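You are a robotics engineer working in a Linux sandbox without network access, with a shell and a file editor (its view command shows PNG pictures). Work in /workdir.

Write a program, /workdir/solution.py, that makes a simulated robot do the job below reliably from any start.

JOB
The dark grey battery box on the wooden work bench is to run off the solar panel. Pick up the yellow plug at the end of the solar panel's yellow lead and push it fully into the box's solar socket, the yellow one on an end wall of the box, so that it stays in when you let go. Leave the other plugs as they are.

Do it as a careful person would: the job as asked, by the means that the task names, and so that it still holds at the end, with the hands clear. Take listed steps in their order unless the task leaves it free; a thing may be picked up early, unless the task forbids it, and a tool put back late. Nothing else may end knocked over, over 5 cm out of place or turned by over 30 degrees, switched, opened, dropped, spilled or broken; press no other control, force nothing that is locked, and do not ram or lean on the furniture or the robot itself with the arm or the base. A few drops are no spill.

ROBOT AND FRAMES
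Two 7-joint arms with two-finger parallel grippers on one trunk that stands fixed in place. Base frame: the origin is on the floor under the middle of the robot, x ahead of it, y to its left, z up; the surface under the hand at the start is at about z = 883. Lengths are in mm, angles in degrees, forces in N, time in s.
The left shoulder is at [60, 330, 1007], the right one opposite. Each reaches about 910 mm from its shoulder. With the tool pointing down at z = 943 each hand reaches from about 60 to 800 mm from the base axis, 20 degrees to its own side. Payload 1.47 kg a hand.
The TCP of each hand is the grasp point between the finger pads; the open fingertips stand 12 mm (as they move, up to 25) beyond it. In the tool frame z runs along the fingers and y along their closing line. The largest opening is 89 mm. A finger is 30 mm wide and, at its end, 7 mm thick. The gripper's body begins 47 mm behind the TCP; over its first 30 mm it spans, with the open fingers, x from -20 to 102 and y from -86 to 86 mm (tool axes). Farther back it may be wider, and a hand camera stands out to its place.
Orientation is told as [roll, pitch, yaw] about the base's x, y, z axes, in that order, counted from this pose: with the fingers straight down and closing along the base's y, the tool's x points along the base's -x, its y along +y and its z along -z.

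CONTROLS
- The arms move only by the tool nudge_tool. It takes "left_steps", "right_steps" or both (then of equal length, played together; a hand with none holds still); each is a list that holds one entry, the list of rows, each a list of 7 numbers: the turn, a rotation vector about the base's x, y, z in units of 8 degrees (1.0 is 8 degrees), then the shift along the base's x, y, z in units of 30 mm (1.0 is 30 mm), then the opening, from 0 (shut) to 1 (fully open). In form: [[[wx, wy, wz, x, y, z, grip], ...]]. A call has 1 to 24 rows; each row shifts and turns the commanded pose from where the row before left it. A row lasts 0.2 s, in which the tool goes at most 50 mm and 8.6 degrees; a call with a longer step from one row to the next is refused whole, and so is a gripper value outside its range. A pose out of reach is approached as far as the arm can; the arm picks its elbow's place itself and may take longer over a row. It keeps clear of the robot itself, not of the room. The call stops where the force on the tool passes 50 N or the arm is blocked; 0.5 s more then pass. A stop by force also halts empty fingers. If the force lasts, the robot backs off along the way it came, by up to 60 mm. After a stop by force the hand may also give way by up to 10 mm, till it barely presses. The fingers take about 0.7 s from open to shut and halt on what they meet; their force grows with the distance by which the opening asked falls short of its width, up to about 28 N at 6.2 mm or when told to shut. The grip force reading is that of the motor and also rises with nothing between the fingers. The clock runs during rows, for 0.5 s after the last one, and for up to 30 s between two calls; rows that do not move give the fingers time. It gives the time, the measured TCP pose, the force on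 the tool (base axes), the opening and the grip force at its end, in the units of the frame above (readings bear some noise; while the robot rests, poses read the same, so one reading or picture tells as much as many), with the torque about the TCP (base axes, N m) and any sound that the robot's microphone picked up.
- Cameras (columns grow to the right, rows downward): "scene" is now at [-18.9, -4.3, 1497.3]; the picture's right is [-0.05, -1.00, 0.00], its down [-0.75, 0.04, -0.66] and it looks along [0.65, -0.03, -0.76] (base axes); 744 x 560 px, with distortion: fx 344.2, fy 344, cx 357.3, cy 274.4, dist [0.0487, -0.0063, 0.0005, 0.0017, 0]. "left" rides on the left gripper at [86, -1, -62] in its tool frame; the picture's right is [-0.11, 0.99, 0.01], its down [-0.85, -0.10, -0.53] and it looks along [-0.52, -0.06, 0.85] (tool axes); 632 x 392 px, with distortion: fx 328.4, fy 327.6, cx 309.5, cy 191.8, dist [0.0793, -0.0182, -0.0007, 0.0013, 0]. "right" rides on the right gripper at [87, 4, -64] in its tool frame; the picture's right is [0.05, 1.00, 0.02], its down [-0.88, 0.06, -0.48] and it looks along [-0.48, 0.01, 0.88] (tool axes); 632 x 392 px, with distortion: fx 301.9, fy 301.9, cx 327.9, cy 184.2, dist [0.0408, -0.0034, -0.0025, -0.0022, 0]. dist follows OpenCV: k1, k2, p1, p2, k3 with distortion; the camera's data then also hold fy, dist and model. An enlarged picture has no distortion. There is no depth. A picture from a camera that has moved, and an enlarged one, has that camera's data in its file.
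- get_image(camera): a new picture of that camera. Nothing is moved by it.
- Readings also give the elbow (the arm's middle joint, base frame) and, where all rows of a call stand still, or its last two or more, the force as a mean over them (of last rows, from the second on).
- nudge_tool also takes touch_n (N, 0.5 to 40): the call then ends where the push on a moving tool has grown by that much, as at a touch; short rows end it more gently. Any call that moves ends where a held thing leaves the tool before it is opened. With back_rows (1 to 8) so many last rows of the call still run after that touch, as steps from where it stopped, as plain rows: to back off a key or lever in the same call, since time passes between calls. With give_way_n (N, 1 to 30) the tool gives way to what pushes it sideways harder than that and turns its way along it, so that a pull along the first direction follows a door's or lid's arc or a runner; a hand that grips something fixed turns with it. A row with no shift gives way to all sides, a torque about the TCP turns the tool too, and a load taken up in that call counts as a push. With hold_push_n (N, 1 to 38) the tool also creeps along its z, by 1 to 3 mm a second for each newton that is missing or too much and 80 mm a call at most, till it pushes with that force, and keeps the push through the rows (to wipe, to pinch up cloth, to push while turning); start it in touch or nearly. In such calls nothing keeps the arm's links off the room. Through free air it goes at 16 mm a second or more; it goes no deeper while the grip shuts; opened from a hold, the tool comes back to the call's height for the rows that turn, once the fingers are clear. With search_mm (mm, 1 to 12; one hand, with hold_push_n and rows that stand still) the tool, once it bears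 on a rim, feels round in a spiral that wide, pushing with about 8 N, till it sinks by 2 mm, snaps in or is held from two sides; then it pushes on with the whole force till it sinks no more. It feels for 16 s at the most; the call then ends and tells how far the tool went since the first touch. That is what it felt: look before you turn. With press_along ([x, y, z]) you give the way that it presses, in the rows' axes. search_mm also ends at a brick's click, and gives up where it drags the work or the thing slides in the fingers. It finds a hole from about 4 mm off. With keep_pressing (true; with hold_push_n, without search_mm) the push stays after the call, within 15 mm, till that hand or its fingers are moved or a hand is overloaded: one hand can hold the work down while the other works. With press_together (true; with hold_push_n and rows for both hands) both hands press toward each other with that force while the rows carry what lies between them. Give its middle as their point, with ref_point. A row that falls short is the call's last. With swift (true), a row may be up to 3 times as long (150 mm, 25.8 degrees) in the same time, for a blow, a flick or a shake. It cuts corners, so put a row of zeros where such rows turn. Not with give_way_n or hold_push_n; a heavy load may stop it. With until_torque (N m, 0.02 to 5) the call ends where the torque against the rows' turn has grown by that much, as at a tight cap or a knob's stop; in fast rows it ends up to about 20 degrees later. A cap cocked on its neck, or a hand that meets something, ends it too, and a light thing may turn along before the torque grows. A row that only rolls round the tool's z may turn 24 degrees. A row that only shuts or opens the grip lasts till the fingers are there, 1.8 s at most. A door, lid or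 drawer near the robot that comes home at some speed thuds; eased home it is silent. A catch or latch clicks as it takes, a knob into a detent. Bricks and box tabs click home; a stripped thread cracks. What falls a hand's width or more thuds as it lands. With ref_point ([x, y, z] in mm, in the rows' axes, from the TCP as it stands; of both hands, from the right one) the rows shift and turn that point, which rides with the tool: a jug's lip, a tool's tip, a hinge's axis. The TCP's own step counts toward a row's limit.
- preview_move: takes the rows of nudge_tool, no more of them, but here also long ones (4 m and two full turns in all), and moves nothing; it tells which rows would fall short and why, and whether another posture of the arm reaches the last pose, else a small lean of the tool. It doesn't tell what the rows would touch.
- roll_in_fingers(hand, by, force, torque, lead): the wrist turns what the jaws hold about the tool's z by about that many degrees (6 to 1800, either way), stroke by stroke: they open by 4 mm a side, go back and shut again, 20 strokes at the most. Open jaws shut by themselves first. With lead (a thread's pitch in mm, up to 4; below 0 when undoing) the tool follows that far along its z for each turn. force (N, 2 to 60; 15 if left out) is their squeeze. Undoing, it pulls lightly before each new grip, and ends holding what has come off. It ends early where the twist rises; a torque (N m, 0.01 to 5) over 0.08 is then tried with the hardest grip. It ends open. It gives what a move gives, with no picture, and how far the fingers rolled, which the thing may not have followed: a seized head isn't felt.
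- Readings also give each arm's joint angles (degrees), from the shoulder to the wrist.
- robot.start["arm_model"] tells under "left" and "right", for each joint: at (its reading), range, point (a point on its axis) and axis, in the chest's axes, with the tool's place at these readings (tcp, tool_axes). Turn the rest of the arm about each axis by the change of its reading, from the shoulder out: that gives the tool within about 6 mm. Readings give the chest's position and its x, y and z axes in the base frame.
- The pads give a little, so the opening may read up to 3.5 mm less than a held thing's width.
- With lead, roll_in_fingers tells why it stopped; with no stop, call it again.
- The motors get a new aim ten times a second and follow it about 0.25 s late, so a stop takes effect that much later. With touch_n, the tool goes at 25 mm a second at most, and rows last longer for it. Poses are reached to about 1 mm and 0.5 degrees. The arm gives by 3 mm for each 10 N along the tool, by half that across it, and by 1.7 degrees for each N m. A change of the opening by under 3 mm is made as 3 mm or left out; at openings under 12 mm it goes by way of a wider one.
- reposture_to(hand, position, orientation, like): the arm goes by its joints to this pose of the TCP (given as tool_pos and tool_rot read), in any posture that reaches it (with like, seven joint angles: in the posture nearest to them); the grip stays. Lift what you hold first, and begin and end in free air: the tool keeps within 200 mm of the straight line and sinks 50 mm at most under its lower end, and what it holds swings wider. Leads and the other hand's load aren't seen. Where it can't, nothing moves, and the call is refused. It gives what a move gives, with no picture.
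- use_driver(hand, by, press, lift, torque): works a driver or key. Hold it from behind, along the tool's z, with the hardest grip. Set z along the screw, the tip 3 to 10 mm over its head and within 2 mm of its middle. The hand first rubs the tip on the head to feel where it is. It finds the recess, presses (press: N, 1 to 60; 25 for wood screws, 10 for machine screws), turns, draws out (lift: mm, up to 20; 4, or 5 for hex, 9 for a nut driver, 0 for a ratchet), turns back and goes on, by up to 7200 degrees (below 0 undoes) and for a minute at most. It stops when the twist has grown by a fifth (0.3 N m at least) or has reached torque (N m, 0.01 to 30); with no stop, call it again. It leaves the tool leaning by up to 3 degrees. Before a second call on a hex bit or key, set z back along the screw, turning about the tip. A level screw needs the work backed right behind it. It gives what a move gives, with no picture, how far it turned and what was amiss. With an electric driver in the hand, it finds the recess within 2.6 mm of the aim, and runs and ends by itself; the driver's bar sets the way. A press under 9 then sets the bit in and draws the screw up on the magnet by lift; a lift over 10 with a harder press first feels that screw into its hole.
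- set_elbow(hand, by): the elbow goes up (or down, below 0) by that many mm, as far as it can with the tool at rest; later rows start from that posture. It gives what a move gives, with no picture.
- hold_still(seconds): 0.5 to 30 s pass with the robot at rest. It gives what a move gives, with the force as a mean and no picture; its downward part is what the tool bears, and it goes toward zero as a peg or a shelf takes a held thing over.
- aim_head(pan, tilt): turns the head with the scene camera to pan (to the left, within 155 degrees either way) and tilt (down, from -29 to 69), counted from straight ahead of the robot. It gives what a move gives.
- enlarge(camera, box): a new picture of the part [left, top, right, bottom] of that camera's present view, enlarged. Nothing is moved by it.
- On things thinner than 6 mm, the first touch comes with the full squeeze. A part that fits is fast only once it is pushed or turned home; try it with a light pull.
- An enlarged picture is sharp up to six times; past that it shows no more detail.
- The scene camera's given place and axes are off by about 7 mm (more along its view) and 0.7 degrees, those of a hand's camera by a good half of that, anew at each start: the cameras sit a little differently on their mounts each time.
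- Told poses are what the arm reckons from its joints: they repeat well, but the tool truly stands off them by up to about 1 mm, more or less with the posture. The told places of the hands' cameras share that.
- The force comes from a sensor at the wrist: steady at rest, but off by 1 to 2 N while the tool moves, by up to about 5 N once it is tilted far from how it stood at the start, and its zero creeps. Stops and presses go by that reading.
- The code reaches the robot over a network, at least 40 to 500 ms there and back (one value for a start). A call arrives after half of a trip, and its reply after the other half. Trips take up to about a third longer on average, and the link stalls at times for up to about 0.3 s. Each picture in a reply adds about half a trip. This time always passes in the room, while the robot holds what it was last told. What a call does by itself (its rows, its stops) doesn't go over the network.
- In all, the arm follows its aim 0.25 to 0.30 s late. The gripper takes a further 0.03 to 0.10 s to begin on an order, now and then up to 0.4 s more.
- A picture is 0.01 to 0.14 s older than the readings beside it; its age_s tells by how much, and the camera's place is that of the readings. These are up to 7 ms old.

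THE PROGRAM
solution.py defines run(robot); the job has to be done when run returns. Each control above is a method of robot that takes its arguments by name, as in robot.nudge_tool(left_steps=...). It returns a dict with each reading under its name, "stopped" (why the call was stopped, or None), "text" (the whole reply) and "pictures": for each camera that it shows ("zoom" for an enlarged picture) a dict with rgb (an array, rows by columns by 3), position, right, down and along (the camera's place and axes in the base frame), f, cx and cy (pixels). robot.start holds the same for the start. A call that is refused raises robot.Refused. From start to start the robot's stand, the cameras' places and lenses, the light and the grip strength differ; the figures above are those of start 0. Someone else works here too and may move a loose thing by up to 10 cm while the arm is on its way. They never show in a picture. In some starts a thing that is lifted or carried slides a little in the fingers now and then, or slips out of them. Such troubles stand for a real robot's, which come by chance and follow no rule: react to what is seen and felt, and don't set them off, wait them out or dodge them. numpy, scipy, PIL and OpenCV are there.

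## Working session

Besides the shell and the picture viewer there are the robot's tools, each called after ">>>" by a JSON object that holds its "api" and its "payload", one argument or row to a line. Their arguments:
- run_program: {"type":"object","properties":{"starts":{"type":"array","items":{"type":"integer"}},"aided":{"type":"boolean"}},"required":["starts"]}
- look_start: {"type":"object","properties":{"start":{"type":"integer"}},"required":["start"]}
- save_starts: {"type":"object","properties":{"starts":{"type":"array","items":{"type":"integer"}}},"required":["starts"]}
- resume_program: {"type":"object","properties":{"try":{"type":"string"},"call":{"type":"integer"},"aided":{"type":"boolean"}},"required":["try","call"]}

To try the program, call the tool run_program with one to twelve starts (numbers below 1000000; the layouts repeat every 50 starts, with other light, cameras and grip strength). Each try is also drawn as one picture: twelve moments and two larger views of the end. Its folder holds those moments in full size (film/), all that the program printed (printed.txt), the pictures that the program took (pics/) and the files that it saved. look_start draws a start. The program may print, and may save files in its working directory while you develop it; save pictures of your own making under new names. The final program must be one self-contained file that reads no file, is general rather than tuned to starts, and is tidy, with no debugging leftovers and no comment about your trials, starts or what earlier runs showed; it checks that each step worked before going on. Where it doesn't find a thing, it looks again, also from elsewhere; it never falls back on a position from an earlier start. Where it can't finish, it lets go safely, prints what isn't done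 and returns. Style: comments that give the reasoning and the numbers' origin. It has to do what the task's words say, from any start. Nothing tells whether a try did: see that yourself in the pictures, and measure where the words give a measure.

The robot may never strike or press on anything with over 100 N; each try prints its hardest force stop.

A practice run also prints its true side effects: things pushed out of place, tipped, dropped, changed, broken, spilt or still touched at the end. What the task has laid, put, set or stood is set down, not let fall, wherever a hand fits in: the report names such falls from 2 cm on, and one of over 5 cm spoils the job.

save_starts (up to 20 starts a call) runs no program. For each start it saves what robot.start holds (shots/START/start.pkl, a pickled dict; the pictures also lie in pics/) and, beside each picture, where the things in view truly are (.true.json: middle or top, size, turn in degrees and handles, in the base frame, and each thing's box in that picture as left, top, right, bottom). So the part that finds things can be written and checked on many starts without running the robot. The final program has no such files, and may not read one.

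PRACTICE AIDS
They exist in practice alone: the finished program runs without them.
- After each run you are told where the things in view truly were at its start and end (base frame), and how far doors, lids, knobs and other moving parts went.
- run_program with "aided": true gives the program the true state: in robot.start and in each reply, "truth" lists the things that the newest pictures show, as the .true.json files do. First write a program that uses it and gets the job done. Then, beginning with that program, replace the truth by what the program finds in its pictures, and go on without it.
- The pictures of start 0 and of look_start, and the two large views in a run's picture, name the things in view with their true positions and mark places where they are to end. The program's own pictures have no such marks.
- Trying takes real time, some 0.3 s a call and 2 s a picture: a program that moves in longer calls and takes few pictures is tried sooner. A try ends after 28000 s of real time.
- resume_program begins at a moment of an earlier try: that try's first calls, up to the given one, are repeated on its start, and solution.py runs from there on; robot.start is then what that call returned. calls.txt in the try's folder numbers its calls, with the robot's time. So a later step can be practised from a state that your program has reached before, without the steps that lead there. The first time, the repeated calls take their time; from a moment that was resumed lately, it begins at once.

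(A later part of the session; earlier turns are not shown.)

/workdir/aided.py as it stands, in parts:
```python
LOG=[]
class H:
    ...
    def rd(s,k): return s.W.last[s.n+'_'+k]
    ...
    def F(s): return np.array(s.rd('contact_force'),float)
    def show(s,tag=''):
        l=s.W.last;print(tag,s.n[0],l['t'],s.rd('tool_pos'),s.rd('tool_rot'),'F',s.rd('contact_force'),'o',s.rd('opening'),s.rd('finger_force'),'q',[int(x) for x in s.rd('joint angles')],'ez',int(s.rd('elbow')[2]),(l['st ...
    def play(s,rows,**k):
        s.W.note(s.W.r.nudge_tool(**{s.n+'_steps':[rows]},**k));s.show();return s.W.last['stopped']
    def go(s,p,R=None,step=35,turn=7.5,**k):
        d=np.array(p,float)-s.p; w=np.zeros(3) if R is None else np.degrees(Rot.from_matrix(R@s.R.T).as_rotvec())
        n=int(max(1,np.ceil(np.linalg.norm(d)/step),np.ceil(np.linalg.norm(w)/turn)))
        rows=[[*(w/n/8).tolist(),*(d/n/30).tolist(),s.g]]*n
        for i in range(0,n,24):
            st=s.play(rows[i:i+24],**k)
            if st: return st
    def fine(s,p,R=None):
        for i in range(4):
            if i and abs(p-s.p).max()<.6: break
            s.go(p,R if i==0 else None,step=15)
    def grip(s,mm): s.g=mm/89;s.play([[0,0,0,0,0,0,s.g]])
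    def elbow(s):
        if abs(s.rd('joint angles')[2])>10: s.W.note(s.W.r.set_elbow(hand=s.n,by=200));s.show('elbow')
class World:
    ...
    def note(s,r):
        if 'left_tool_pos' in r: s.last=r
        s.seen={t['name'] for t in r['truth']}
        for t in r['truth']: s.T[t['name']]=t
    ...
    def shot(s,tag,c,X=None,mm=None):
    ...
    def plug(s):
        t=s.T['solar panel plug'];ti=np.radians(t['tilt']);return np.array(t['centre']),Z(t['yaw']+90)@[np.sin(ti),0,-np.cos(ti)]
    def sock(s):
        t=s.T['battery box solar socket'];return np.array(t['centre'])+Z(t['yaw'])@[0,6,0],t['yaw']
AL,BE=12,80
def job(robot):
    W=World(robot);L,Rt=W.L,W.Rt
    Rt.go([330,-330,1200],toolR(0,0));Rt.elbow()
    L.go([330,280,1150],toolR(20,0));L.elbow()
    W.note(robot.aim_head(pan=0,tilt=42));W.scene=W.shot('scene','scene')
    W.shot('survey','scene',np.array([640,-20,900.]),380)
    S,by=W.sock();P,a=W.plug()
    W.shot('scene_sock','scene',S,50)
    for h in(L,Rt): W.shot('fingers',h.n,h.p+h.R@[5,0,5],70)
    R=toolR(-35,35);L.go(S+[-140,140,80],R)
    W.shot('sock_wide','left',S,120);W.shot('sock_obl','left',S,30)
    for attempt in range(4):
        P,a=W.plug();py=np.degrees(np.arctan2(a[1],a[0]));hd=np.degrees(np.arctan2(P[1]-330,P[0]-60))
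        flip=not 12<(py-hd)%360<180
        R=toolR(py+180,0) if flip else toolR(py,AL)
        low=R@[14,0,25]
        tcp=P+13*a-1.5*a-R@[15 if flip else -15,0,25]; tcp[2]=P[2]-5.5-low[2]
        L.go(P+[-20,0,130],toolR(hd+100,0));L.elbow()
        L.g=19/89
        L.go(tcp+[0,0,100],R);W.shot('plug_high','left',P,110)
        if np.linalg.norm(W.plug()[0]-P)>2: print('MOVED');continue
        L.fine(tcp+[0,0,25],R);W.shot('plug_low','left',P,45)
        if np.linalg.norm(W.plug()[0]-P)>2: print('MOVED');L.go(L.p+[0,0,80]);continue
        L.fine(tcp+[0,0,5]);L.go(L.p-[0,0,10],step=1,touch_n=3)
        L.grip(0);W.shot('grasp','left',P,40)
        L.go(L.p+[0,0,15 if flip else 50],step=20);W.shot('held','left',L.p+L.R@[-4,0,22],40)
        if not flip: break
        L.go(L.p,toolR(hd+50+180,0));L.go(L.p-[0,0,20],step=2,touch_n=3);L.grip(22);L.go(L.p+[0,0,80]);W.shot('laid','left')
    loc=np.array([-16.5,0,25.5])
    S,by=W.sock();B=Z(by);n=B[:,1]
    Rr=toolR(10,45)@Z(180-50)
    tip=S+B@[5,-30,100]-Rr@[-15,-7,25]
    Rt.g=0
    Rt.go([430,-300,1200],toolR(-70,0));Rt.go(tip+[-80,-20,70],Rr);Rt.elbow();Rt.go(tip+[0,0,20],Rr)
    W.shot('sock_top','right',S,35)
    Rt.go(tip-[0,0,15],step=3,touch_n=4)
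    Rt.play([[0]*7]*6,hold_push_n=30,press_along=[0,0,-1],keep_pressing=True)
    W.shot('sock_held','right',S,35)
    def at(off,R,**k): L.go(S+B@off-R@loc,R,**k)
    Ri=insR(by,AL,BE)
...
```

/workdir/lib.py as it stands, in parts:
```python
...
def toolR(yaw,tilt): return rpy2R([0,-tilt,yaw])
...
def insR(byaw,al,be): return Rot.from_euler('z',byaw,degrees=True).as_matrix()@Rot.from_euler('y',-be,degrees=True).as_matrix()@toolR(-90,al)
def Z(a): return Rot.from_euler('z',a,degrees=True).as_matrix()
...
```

```bash
cd /workdir && cat kin.py lm.py mont.py summ.py; ls runs; ls runs/011*; cat runs/011*/printed.txt
```

```text
from lib import *
def rod(a,t):
    Kx=np.array([[0,-a[2],a[1]],[a[2],0,-a[0]],[-a[1],a[0],0]]); return np.eye(3)+np.sin(t)*Kx+(1-np.cos(t))*Kx@Kx
def fk(m,q):
    R=np.eye(3);t=np.zeros(3);pts=[];ax=[]
    for a,p,q0,qi in zip(m['axis'],m['point'],m['at'],q):
        a=np.array(a);p=np.array(p);a/=np.linalg.norm(a)
        pts.append(R@p+t);ax.append(R@a)
        Ri=rod(a,np.radians(qi-q0))
        t=R@(p-Ri@p)+t;R=R@Ri
    return R@np.array(m['tcp'])+t+[0,0,1007],R@np.array(m['tool_axes']).T,np.array(pts)+[0,0,1007],np.array(ax)
def ik(m,p,R,q0,it=40):
    lo,hi=np.array(m['range']).T; q=np.array(q0,float)
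    for i in range(it):
        a,b,pts,ax=fk(m,q); e=np.r_[p-a,300*cv2.Rodrigues(R@b.T)[0].ravel()]
        if np.linalg.norm(e)<.5: break
        J=np.vstack([np.cross(ax,a-pts).T,300*ax.T])
        dq=np.degrees(J.T@np.linalg.solve(J@J.T+200*np.eye(6),e))
        blk=((q<=lo+2.01)&(dq<0))|((q>=hi-2.01)&(dq>0))
        if blk.any():
            J[:,blk]=0;dq=np.degrees(J.T@np.linalg.solve(J@J.T+200*np.eye(6),e))
        dq*=min(1,30/abs(dq).max());q=np.clip(q+dq,lo+2,hi-2)
    return q,np.linalg.norm(e)
def insR(byaw,al,be): return Rot.from_euler('z',byaw,degrees=True).as_matrix()@Rot.from_euler('y',-be,degrees=True).as_matrix()@toolR(-90,al)
def wristdist(h,p,R):
    sh=np.array([60,330 if h=='left' else -330,1007.]);w=p-247*R[:,2];v=sh-w;al=v@R[:,2];pe=np.sqrt(v@v-al*al)
    return np.hypot(al,pe-76)
import sys,pickle,glob
from PIL import Image,ImageDraw
import numpy as np
def mont(items,n,out='pics/a.png',w=632,h=392):
    M=Image.new('RGB',(w*n,h*((len(items)+n-1)//n)))
    for k,(im,t) in enumerate(items):
        i=Image.fromarray(im);i.thumbnail((w,h),Image.LANCZOS)
        M.paste(i,((k%n)*w,(k//n)*h));ImageDraw.Draw(M).text(((k%n)*w+3,(k//n)*h+3),t,fill=(0,255,255))
    M.save(out)
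if __name__=='__main__':
    tags=sys.argv[2].split(',');n=int(sys.argv[3]);it=[]
    for f in sorted(glob.glob(f'runs/{sys.argv[1]}/log.pkl')):
        for e in pickle.load(open(f,'rb')):
            if e['tag'] in tags or tags==['all']: it.append((e['pic']['rgb'],f.split('/')[1]+' '+e['tag']))
    w=min(632,1900//n);mont(it,n,w=w,h=w*392//632)
import sys
from PIL import Image,ImageDraw
out=sys.argv[1];n=int(sys.argv[2]);fs=sys.argv[3:]
im=[Image.open(f) for f in fs];w=max(i.width for i in im);h=max(i.height for i in im)
M=Image.new('RGB',(w*n,h*((len(im)+n-1)//n)))
for k,(i,f) in enumerate(zip(im,fs)):
    M.paste(i,((k%n)*w,(k//n)*h));ImageDraw.Draw(M).text(((k%n)*w+3,(k//n)*h+3),f.replace('runs/','').replace('pics/',''),fill=(0,255,255))
if M.width>2000: M=M.resize((2000,M.height*2000//M.width),Image.LANCZOS)
M.save(out)
import json,glob,pickle,sys
for s in range(50):
    T={}
    for f in glob.glob(f'shots/{s}/pics/*.true.json'):
        for t in json.load(open(f))['things']: T[t['name']]=t
    if not T: continue
    d=pickle.load(open(f'shots/{s}/start.pkl','rb'))
    def g(n):
        t=T.get(n)
        return [None] if t is None else ([int(x) for x in t['centre']],t.get('yaw'))
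    print(s,'plug',g('solar panel plug'),T['solar panel plug']['size'],'sock',g('battery box solar socket'),'lid',g('battery box lid')[0],'lead',g('solar panel lead')[0], d['head pan, tilt'])
    print('    ',[(n,g(n)) for n in T if n not in ('solar panel plug','battery box solar socket','battery box lid','solar panel lead','water glass','battery box switch','battery box handle','modem plug','work light plug','fan plug','red charger plug')], d['left_tool_pos'],d['right_tool_pos'],d['left_tool_rot'])
003_start0
004_start0
005_start0
006_start0
007_start0
008_start0
009_start0
010_start16
010_start19
010_start7
011_start0
calls.txt
film
film.png
log.pkl
pics
printed.txt
solution.py
 r 1.6 [329.7, -330.8, 1200.2] [0.1, 0.0, 0.1] F [0.2, 0.3, 0.1] o 88.8 0.0 q [60, -43, -29, 106, -21, 112, -149] ez 1249  
elbow r 2.9 [330.0, -329.6, 1200.3] [0.0, 0.0, 0.1] F [0.1, 0.0, -0.1] o 88.8 0.0 q [30, -35, -16, 107, -9, 106, -166] ez 1274  
 l 4.6 [330.0, 280.1, 1149.7] [-0.1, 0.1, 20.0] F [0.0, -0.2, -0.2] o 88.8 0.1 q [46, -40, -20, 118, -13, 100, -131] ez 1262  
elbow l 5.6 [330.3, 279.4, 1149.7] [-0.1, 0.1, 19.9] F [-0.1, -0.1, -0.2] o 88.8 0.2 q [39, -38, -17, 118, -10, 99, -135] ez 1266  
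   scene plug [532. 101. 888.] True in hand [-129.4 -236.1  262. ] [30.1 -0.1] rel sock [-217.4  201.7  -63. ] -40.0 90 sock [760. -89. 951.] 3.0
   survey plug [532. 101. 888.] True in hand [-129.4 -236.1  262. ] [30.1 -0.1] rel sock [-217.4  201.7  -63. ] -40.0 90 sock [760. -89. 951.] 3.0
   scene_sock plug [532. 101. 888.] True in hand [-129.4 -236.1  262. ] [30.1 -0.1] rel sock [-217.4  201.7  -63. ] -40.0 90 sock [760. -89. 951.] 3.0
   fingers plug [532. 101. 888.] True in hand [-129.4 -236.1  262. ] [30.1 -0.1] rel sock [-217.4  201.7  -63. ] -40.0 90 sock [760. -89. 951.] 3.0
   fingers plug [532. 101. 888.] True in hand [-129.4 -236.1  262. ] [30.1 -0.1] rel sock [-217.4  201.7  -63. ] -40.0 90 sock [760. -89. 951.] 3.0
 l 10.5 [618.7, 50.7, 1031.3] [0.1, -35.1, -34.9] F [-0.5, 0.1, -0.7] o 88.8 0.2 q [137, -20, -107, 111, -27, 28, -171] ez 1276  
   sock_wide plug [532. 101. 888.] True in hand [164.1  -8.5  59.8] [84.8  3. ] rel sock [-217.4  201.7  -63. ] -40.0 90 sock [760. -89. 951.] 3.0
   sock_obl plug [532. 101. 888.] True in hand [164.1  -8.5  59.8] [84.8  3. ] rel sock [-217.4  201.7  -63. ] -40.0 90 sock [760. -89. 951.] 3.0
 l 14.4 [511.7, 100.9, 1018.1] [0.0, -0.1, 74.1] F [0.1, -0.2, -0.6] o 88.8 0.0 q [149, -11, -117, 101, -10, 73, -71] ez 1290  
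elbow l 15.3 [511.7, 101.0, 1018.1] [0.0, -0.1, 74.1] F [0.1, 0.1, -0.4] o 88.8 0.1 q [149, -11, -117, 101, -10, 73, -71] ez 1290  
 l 16.6 [527.0, 94.5, 1009.7] [0.0, -11.6, 50.0] F [0.4, -0.2, -0.2] o 18.9 0.0 q [153, -15, -115, 101, -26, 73, -84] ez 1282  
   plug_high plug [532. 101. 888.] True in hand [ 16.4   0.3 120.9] [-0.  11.6] rel sock [-217.4  201.7  -63. ] -40.0 90 sock [760. -89. 951.] 3.0
 l 18.3 [525.5, 93.9, 934.8] [0.1, -12.3, 50.1] F [0.0, -0.1, -0.2] o 18.9 0.0 q [156, -20, -118, 109, -33, 64, -77] ez 1273  
 l 19.1 [527.0, 95.6, 934.6] [0.1, -12.3, 50.2] F [0.3, -0.1, -0.4] o 18.9 0.0 q [156, -20, -118, 109, -33, 64, -77] ez 1272  
 l 19.8 [527.4, 94.6, 935.0] [0.1, -12.3, 50.2] F [-0.1, -0.4, -0.4] o 18.9 0.0 q [156, -20, -118, 109, -33, 64, -77] ez 1273  
 l 20.6 [526.1, 94.5, 934.7] [0.1, -12.3, 50.2] F [0.3, 0.0, -0.5] o 18.9 0.1 q [156, -20, -118, 109, -33, 64, -77] ez 1272  
   plug_low plug [532. 101. 888.] True in hand [ 1.4 -0.5 47.5] [-0.2 12.3] rel sock [-217.4  201.7  -63. ] -40.0 90 sock [760. -89. 951.] 3.0
 l 21.6 [526.7, 94.1, 914.6] [0.1, -12.3, 50.2] F [-0.4, -0.3, -0.4] o 18.9 0.1 q [157, -22, -119, 110, -36, 62, -75] ez 1268  
 l 23.4 [526.7, 94.6, 911.0] [0.1, -12.3, 50.2] F [0.1, 0.3, 0.1] o 18.9 0.0 q [157, -22, -119, 110, -36, 62, -75] ez 1266 stopped in row 6 (left hand): the force on the tool changed by as much as was asked; the c 
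 l 24.4 [526.7, 94.5, 911.0] [0.1, -12.3, 50.2] F [0.1, 0.1, -0.2] o 10.7 28.2 q [157, -22, -119, 110, -36, 62, -75] ez 1266  
   grasp plug [532. 101. 888.] True in hand [-3.3  0.  24.3] [-0.2 12.3] rel sock [-217.4  201.7  -63. ] -40.0 90 sock [760. -89. 951.] 3.0
 l 25.8 [527.0, 94.7, 960.6] [0.1, -12.2, 50.2] F [0.3, 0.3, -0.8] o 10.7 27.9 q [153, -19, -114, 106, -32, 68, -79] ez 1276  
   held plug [532. 101. 938.] True in hand [-3.1  0.1 23.8] [-0.2 12.2] rel sock [-217.4  201.7  -13. ] -40.0 90 sock [760. -89. 951.] 3.0
 r 28.5 [430.3, -300.1, 1200.3] [-0.1, 0.1, -70.0] F [-0.1, -0.3, 0.2] o 0.0 22.1 q [17, -15, -9, 93, -2, 101, -102] ez 1302  
 r 30.9 [677.6, -133.0, 1149.6] [37.2, 27.1, -111.1] F [0.0, 0.5, 0.3] o 0.0 22.6 q [18, 3, 0, 102, -13, 29, -32] ez 1296  
 r 32.1 [758.0, -112.1, 1099.4] [37.5, 27.0, -110.3] F [-0.1, 1.1, 0.1] o 0.0 22.5 q [17, 21, 0, 87, -12, 26, -33] ez 1260  
   sock_top plug [532. 101. 938.] True in hand [-3.3  0.1 24.1] [-0.2 12.3] rel sock [-217.4  201.7  -13. ] -40.0 90 sock [760. -89. 951.] 3.0
 r 34.7 [757.6, -113.5, 1080.1] [37.9, 27.3, -110.2] F [0.5, 0.8, 1.2] o 0.0 22.9 q [17, 21, 0, 90, -13, 23, -32] ez 1259 stopped in row 9 (right hand): the force on the tool changed by as much as was asked; the  
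 r 36.4 [756.8, -113.6, 1078.4] [39.9, 27.8, -109.3] F [-7.6, -1.6, 25.6] o 0.0 22.8 q [18, 21, -1, 92, -16, 19, -30] ez 1261  
   sock_held plug [531. 101. 939.] True in hand [-3.   0.3 23.6] [-0.2 12.3] rel sock [-218.4  201.7  -12. ] -40.0 90 sock [760. -89. 951.] 3.0
 l 39.3 [557.4, 22.7, 1007.6] [-0.1, -35.0, 20.2] F [0.1, 0.4, -0.7] o 10.7 28.1 q [162, -21, -111, 105, -59, 64, -86] ez 1272  
elbow l 40.2 [557.7, 23.1, 1007.1] [-0.1, -35.0, 20.2] F [0.3, -0.2, -0.9] o 10.7 27.5 q [166, -17, -118, 105, -55, 62, -88] ez 1277  
   carry plug [573.  29. 989.] True in hand [-3.   0.3 24.2] [ 1.7 12. ] rel sock [-180.3  127.6   38. ] -68.0 113 sock [760. -89. 951.] 3.0
 l 42.7 [615.3, 8.9, 994.4] [77.4, -41.1, -65.9] F [-0.8, 0.0, -0.5] o 10.7 27.7 q [172, -40, -113, 114, -123, 90, -104] ez 1218  
elbow l 43.6 [615.4, 8.8, 994.9] [77.3, -41.2, -65.8] F [0.1, -0.1, -0.5] o 10.7 27.7 q [173, -38, -115, 114, -121, 88, -103] ez 1223  
 l 46.3 [724.5, -19.8, 1004.2] [80.3, -2.1, -98.5] F [-0.1, 0.0, -0.5] o 10.7 27.5 q [166, -45, -121, 99, -144, 51, -149] ez 1193  
elbow l 47.3 [724.2, -19.6, 1004.3] [80.3, -2.1, -98.4] F [-0.5, -0.4, -0.7] o 10.7 27.7 q [172, -39, -130, 98, -141, 47, -143] ez 1212  
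   sock_side plug [ 747.  -26. 1000.] True in hand [-2.8 -0.4 23.9] [-0.1 11.6] rel sock [-9.4 63.6 49. ] -177.0 90 sock [760. -89. 951.] 3.0
 l 48.4 [736.0, -38.7, 954.5] [80.1, -2.0, -99.0] F [0.1, -0.3, -0.3] o 10.7 28.3 q [175, -49, -130, 94, -147, 51, -144] ez 1173  
   ring plug [758. -45. 950.] True in hand [-2.6 -0.6 23.2] [-0.2 10.2] rel sock [ 0.6 44.  -1. ] -179.0 90 sock [760. -89. 951.] 3.0
   pair_far plug [758. -46. 950.] True in hand [-3.6 -0.6 23.3] [-0.2 10.2] rel sock [ 0.6 43.  -1. ] -179.0 90 sock [760. -89. 951.] 3.0
 l 49.5 [736.1, -56.4, 955.7] [80.0, -2.0, -97.2] F [0.0, -0.3, -0.8] o 10.7 27.8 q [175, -54, -125, 91, -146, 56, -149] ez 1153  
   ring_near plug [759. -62. 951.] True in hand [-2.5 -0.7 23.9] [-0.2 10.4] rel sock [ 0.7 27.   0. ] -177.0 90 sock [760. -89. 951.] 3.0
   pair plug [759. -62. 951.] True in hand [-2.5 -0.7 23.9] [-0.2 10.4] rel sock [ 0.7 27.   0. ] -177.0 90 sock [760. -89. 951.] 3.0
 l 51.6 [736.4, -62.7, 954.9] [80.0, -2.0, -97.3] F [-0.2, -0.3, -0.8] o 10.7 28.0 q [175, -56, -123, 90, -147, 57, -151] ez 1145 stopped in row 7 (left hand): the force on the tool changed by as much as was asked; the c 
   entered plug [759. -69. 951.] True in hand [-3.2  0.1 23.6] [ 0.  11.5] rel sock [ 0.4 20.   0. ] -176.0 90 sock [760. -89. 951.] 3.0
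 l 54.0 [737.6, -69.7, 954.9] [80.0, -1.7, -96.2] F [-8.6, 13.0, 0.5] o 10.7 27.4 q [174, -60, -118, 89, -148, 60, -155] ez 1129  snap
 r 54.0 [756.9, -113.6, 1078.3] [40.4, 27.9, -109.1] F [-7.6, -2.0, 28.6] o 0.0 22.5 q [18, 21, -1, 93, -16, 19, -29] ez 1261  snap
   pushed plug [759. -75. 951.] True in hand [-2.8 -0.1 22.2] [-0.1  9.4] rel sock [ 0. 14.  0.] -177.0 90 sock [760. -89. 951.] 3.0
 l 54.9 [737.7, -69.7, 954.9] [80.0, -1.8, -96.3] F [-4.1, 8.4, -0.4] o 10.7 28.2 q [174, -60, -118, 89, -148, 60, -155] ez 1129  
 l 55.8 [737.9, -70.9, 956.3] [80.1, -1.7, -96.2] F [-1.1, 5.1, 0.4] o 19.6 0.2 q [174, -60, -118, 89, -148, 60, -155] ez 1130  
 l 57.4 [696.3, -71.4, 962.5] [80.0, -1.8, -96.9] F [-0.1, -0.6, -0.6] o 19.6 0.0 q [171, -55, -116, 99, -147, 64, -152] ez 1154  
   released plug [759. -75. 951.] True in hand [ 4.3 -0.3 63.7] [ 0.1 11. ] rel sock [ 0. 14.  0.] -176.0 90 sock [760. -89. 951.] 3.0
 r 58.7 [757.9, -113.5, 1079.5] [38.1, 27.0, -110.1] F [0.3, 0.8, 4.8] o 0.0 22.9 q [17, 21, 0, 90, -14, 23, -31] ez 1260  
   end plug [759. -75. 951.] True in hand [ 4.   0.1 63.1] [ 0.1 10.9] rel sock [ 0. 14.  0.] -176.0 90 sock [760. -89. 951.] 3.0
```

```bash
cd /workdir && python lm.py '011*' all 4; nproc; free -g
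```

```text
2
               total        used        free      shared  buff/cache   available
Mem:               3           0           3           0           0           3
Swap:              0           0           0
```

View /workdir/pics/a.png

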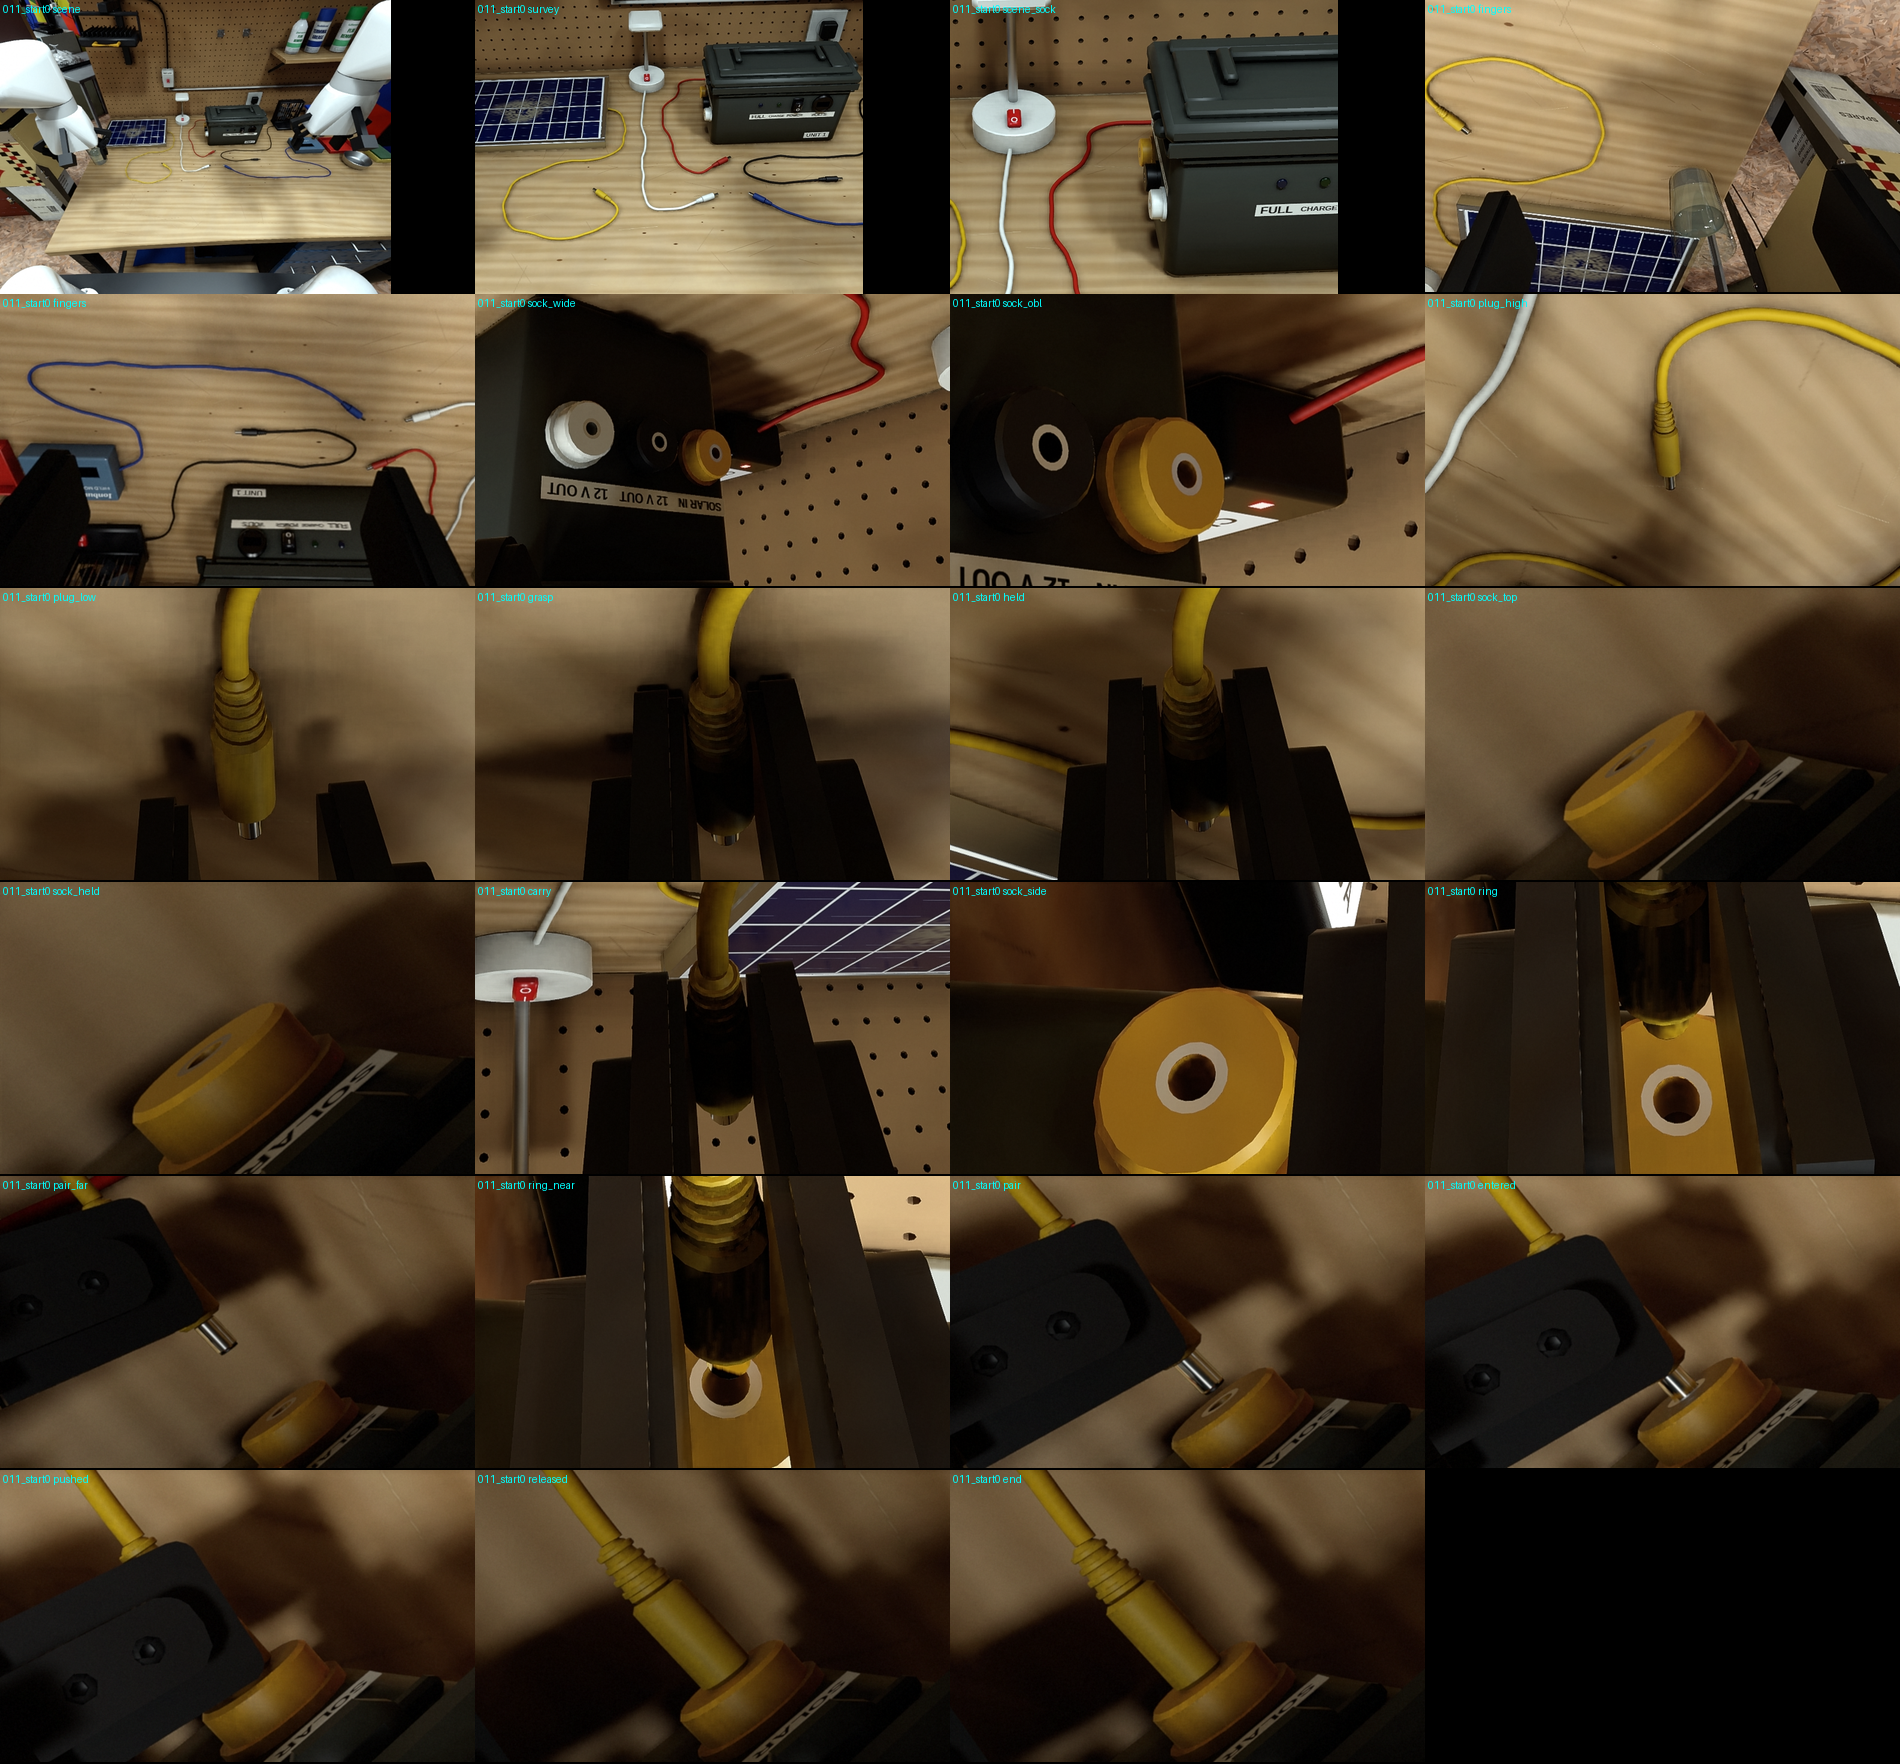

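View /workdir/runs/011_start0/film.png

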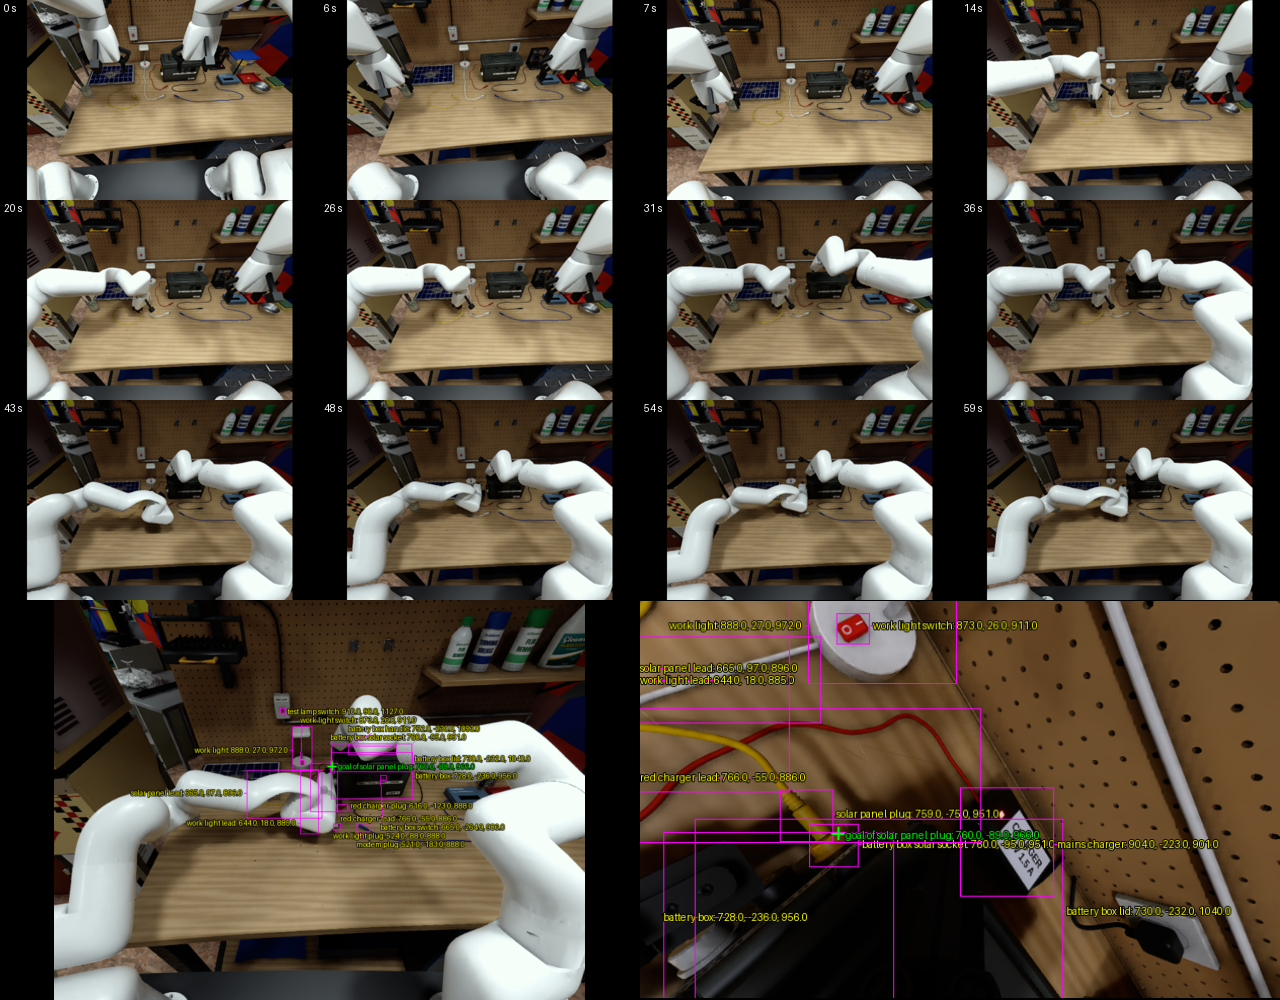

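```bash
cd /workdir && python - <<'E'
s=open('aided.py').read()
i=s.index('AL,BE=12,80')
s=s[:i]+'''AL,BE=12,80
PROUD=3.5
def job(robot):
    W=World(robot);L,Rt=W.L,W.Rt
    Rt.g=0
    Rt.go([330,-330,1200],toolR(0,0));Rt.elbow()
    L.g=19/89
    L.go([330,280,1150],toolR(20,0));L.elbow()
    W.note(robot.aim_head(pan=0,tilt=42));W.scene=W.shot('scene','scene')
    W.shot('survey','scene',np.array([640,-20,900.]),380)
    S,by=W.sock();P,a=W.plug()
    W.shot('scene_sock','scene',S,50);W.shot('scene_plug','scene',P,50)
    R=toolR(0,25);L.go(S+[-110,130,110],R)
    W.shot('sock_wide','left',S,120);W.shot('sock_obl','left',S,30)
    L.go(S+[-45,120,70],R);W.shot('sock_obl2','left',S,30)
    for attempt in range(4):
        P,a=W.plug();py=np.degrees(np.arctan2(a[1],a[0]));hd=np.degrees(np.arctan2(P[1]-330,P[0]-60))
        flip=not 12<(py-hd)%360<180
        R=toolR(py+180,0) if flip else toolR(py,AL)
        low=R@[14,0,25]
        tcp=P+(13-PROUD)*a-R@[15 if flip else -15,0,25]; tcp[2]=P[2]-5.5-low[2]
        L.g=19/89
        L.go(P+[-20,0,130],toolR(hd+100,0));L.elbow()
        L.go(tcp+[0,0,100],R);W.shot('plug_high','left',P,110);W.shot('plug_high_z','left',P,45)
        if np.linalg.norm(W.plug()[0]-P)>2: print('MOVED');continue
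        W.shot('fingers','left',L.p+L.R@[0,0,15],40)
        L.fine(tcp+[0,0,25],R);W.shot('plug_low','left',P,45)
        if np.linalg.norm(W.plug()[0]-P)>2: print('MOVED');L.go(L.p+[0,0,80]);continue
        L.fine(tcp+[0,0,5]);L.go(L.p-[0,0,10],step=1,touch_n=3)
        L.grip(0);W.shot('grasp','left',P,40)
        L.go(L.p+[0,0,15 if flip else 50],step=20);W.shot('held','left',L.p+L.R@[-4,0,22],40)
        if not flip: break
        L.go(L.p,toolR(hd+50+180,0));L.go(L.p-[0,0,20],step=2,touch_n=3);L.grip(22);L.go(L.p+[0,0,80]);W.shot('laid','left')
    loc=np.array([-15-PROUD,0,25.5])
    S,by=W.sock();B=Z(by);n=B[:,1]
    Rr=toolR(10,45)@Z(180-50)
    tip=S+B@[5,-30,100]-Rr@[-15,-7,25]
    Rt.go([430,-300,1200],toolR(-70,0));Rt.go(tip+[-60,0,70],Rr);Rt.elbow();W.shot('sock_top_far','right',S,120);Rt.go(tip+[0,0,20],Rr)
    W.shot('sock_top','right',S,35)
    Rt.go(tip-[0,0,15],step=3,touch_n=4)
    Rt.play([[0]*7]*6,hold_push_n=30,press_along=[0,0,-1],keep_pressing=True)
    W.shot('sock_held','right',S,35)
    def at(off,R,**k): L.go(S+B@off-R@loc,R,**k)
    Ri=insR(by,AL,BE)
    at([-170,130,45],toolR(20,35));L.elbow();W.shot('carry','left',L.p+L.R@[-4,0,22],40)
    at([-110,100,50],Z(25)@Ri@Z(-40));L.elbow()
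    at([-10,50,50],Ri);L.elbow();W.shot('sock_side','left',S,30)
    at([0,30,0],Ri);W.shot('ring','left',S+8*n,30);W.shot('ring_plug','left',L.p+L.R@[-12,0,22],48);W.shot('pair_far','right',S+25*n,60)
    P,a=W.plug();S,by=W.sock()
    if L.rd('opening')<5: print('LOST');return
    c=L.R.T@(P-L.p);Ri=Z(by-90-np.degrees(np.arctan2(a[1],a[0])))@L.R
    L.fine(S+n*(22.5+4)-Ri@c,Ri);W.shot('ring_near','left',S+4*n,30);W.shot('pair','right',S+18*n,50)
    L.go(L.p-12*n,step=1.5,touch_n=4);W.shot('entered','right',S+15*n,50)
    L.go(L.p-16*n,step=2,touch_n=24);Rt.show();W.shot('pushed','right',S+12*n,50)
    for i in range(4):
        if L.F@n>20: break
        L.go(L.p-4*n+(L.F-n*(L.F@n))*.25,step=2);Rt.show()
    W.shot('pushed2','right',S+12*n,50)
    for i in range(3):
        if L.F@n<3: break
        L.go(L.p+n*(L.F@n)*.4)
    L.grip(20);L.go(L.p-40*L.R[:,2],step=10);W.shot('released','right',S+12*n,50);W.shot('released_l','left',S+12*n,50)
    Rt.go(Rt.p+[0,0,80],step=10);W.shot('end','right',S+12*n,50)
def run(robot):
    try: job(robot)
    finally: pickle.dump(LOG,open('log.pkl','wb'))
'''
open('aided.py','w').write(s)
E
cat lib.py aided.py > solution.py; df -h . | tail -1; du -sh runs/011*
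```

```text
/dev/vda        252G  1.7G   80G   2% /
31M	runs/011_start0
```

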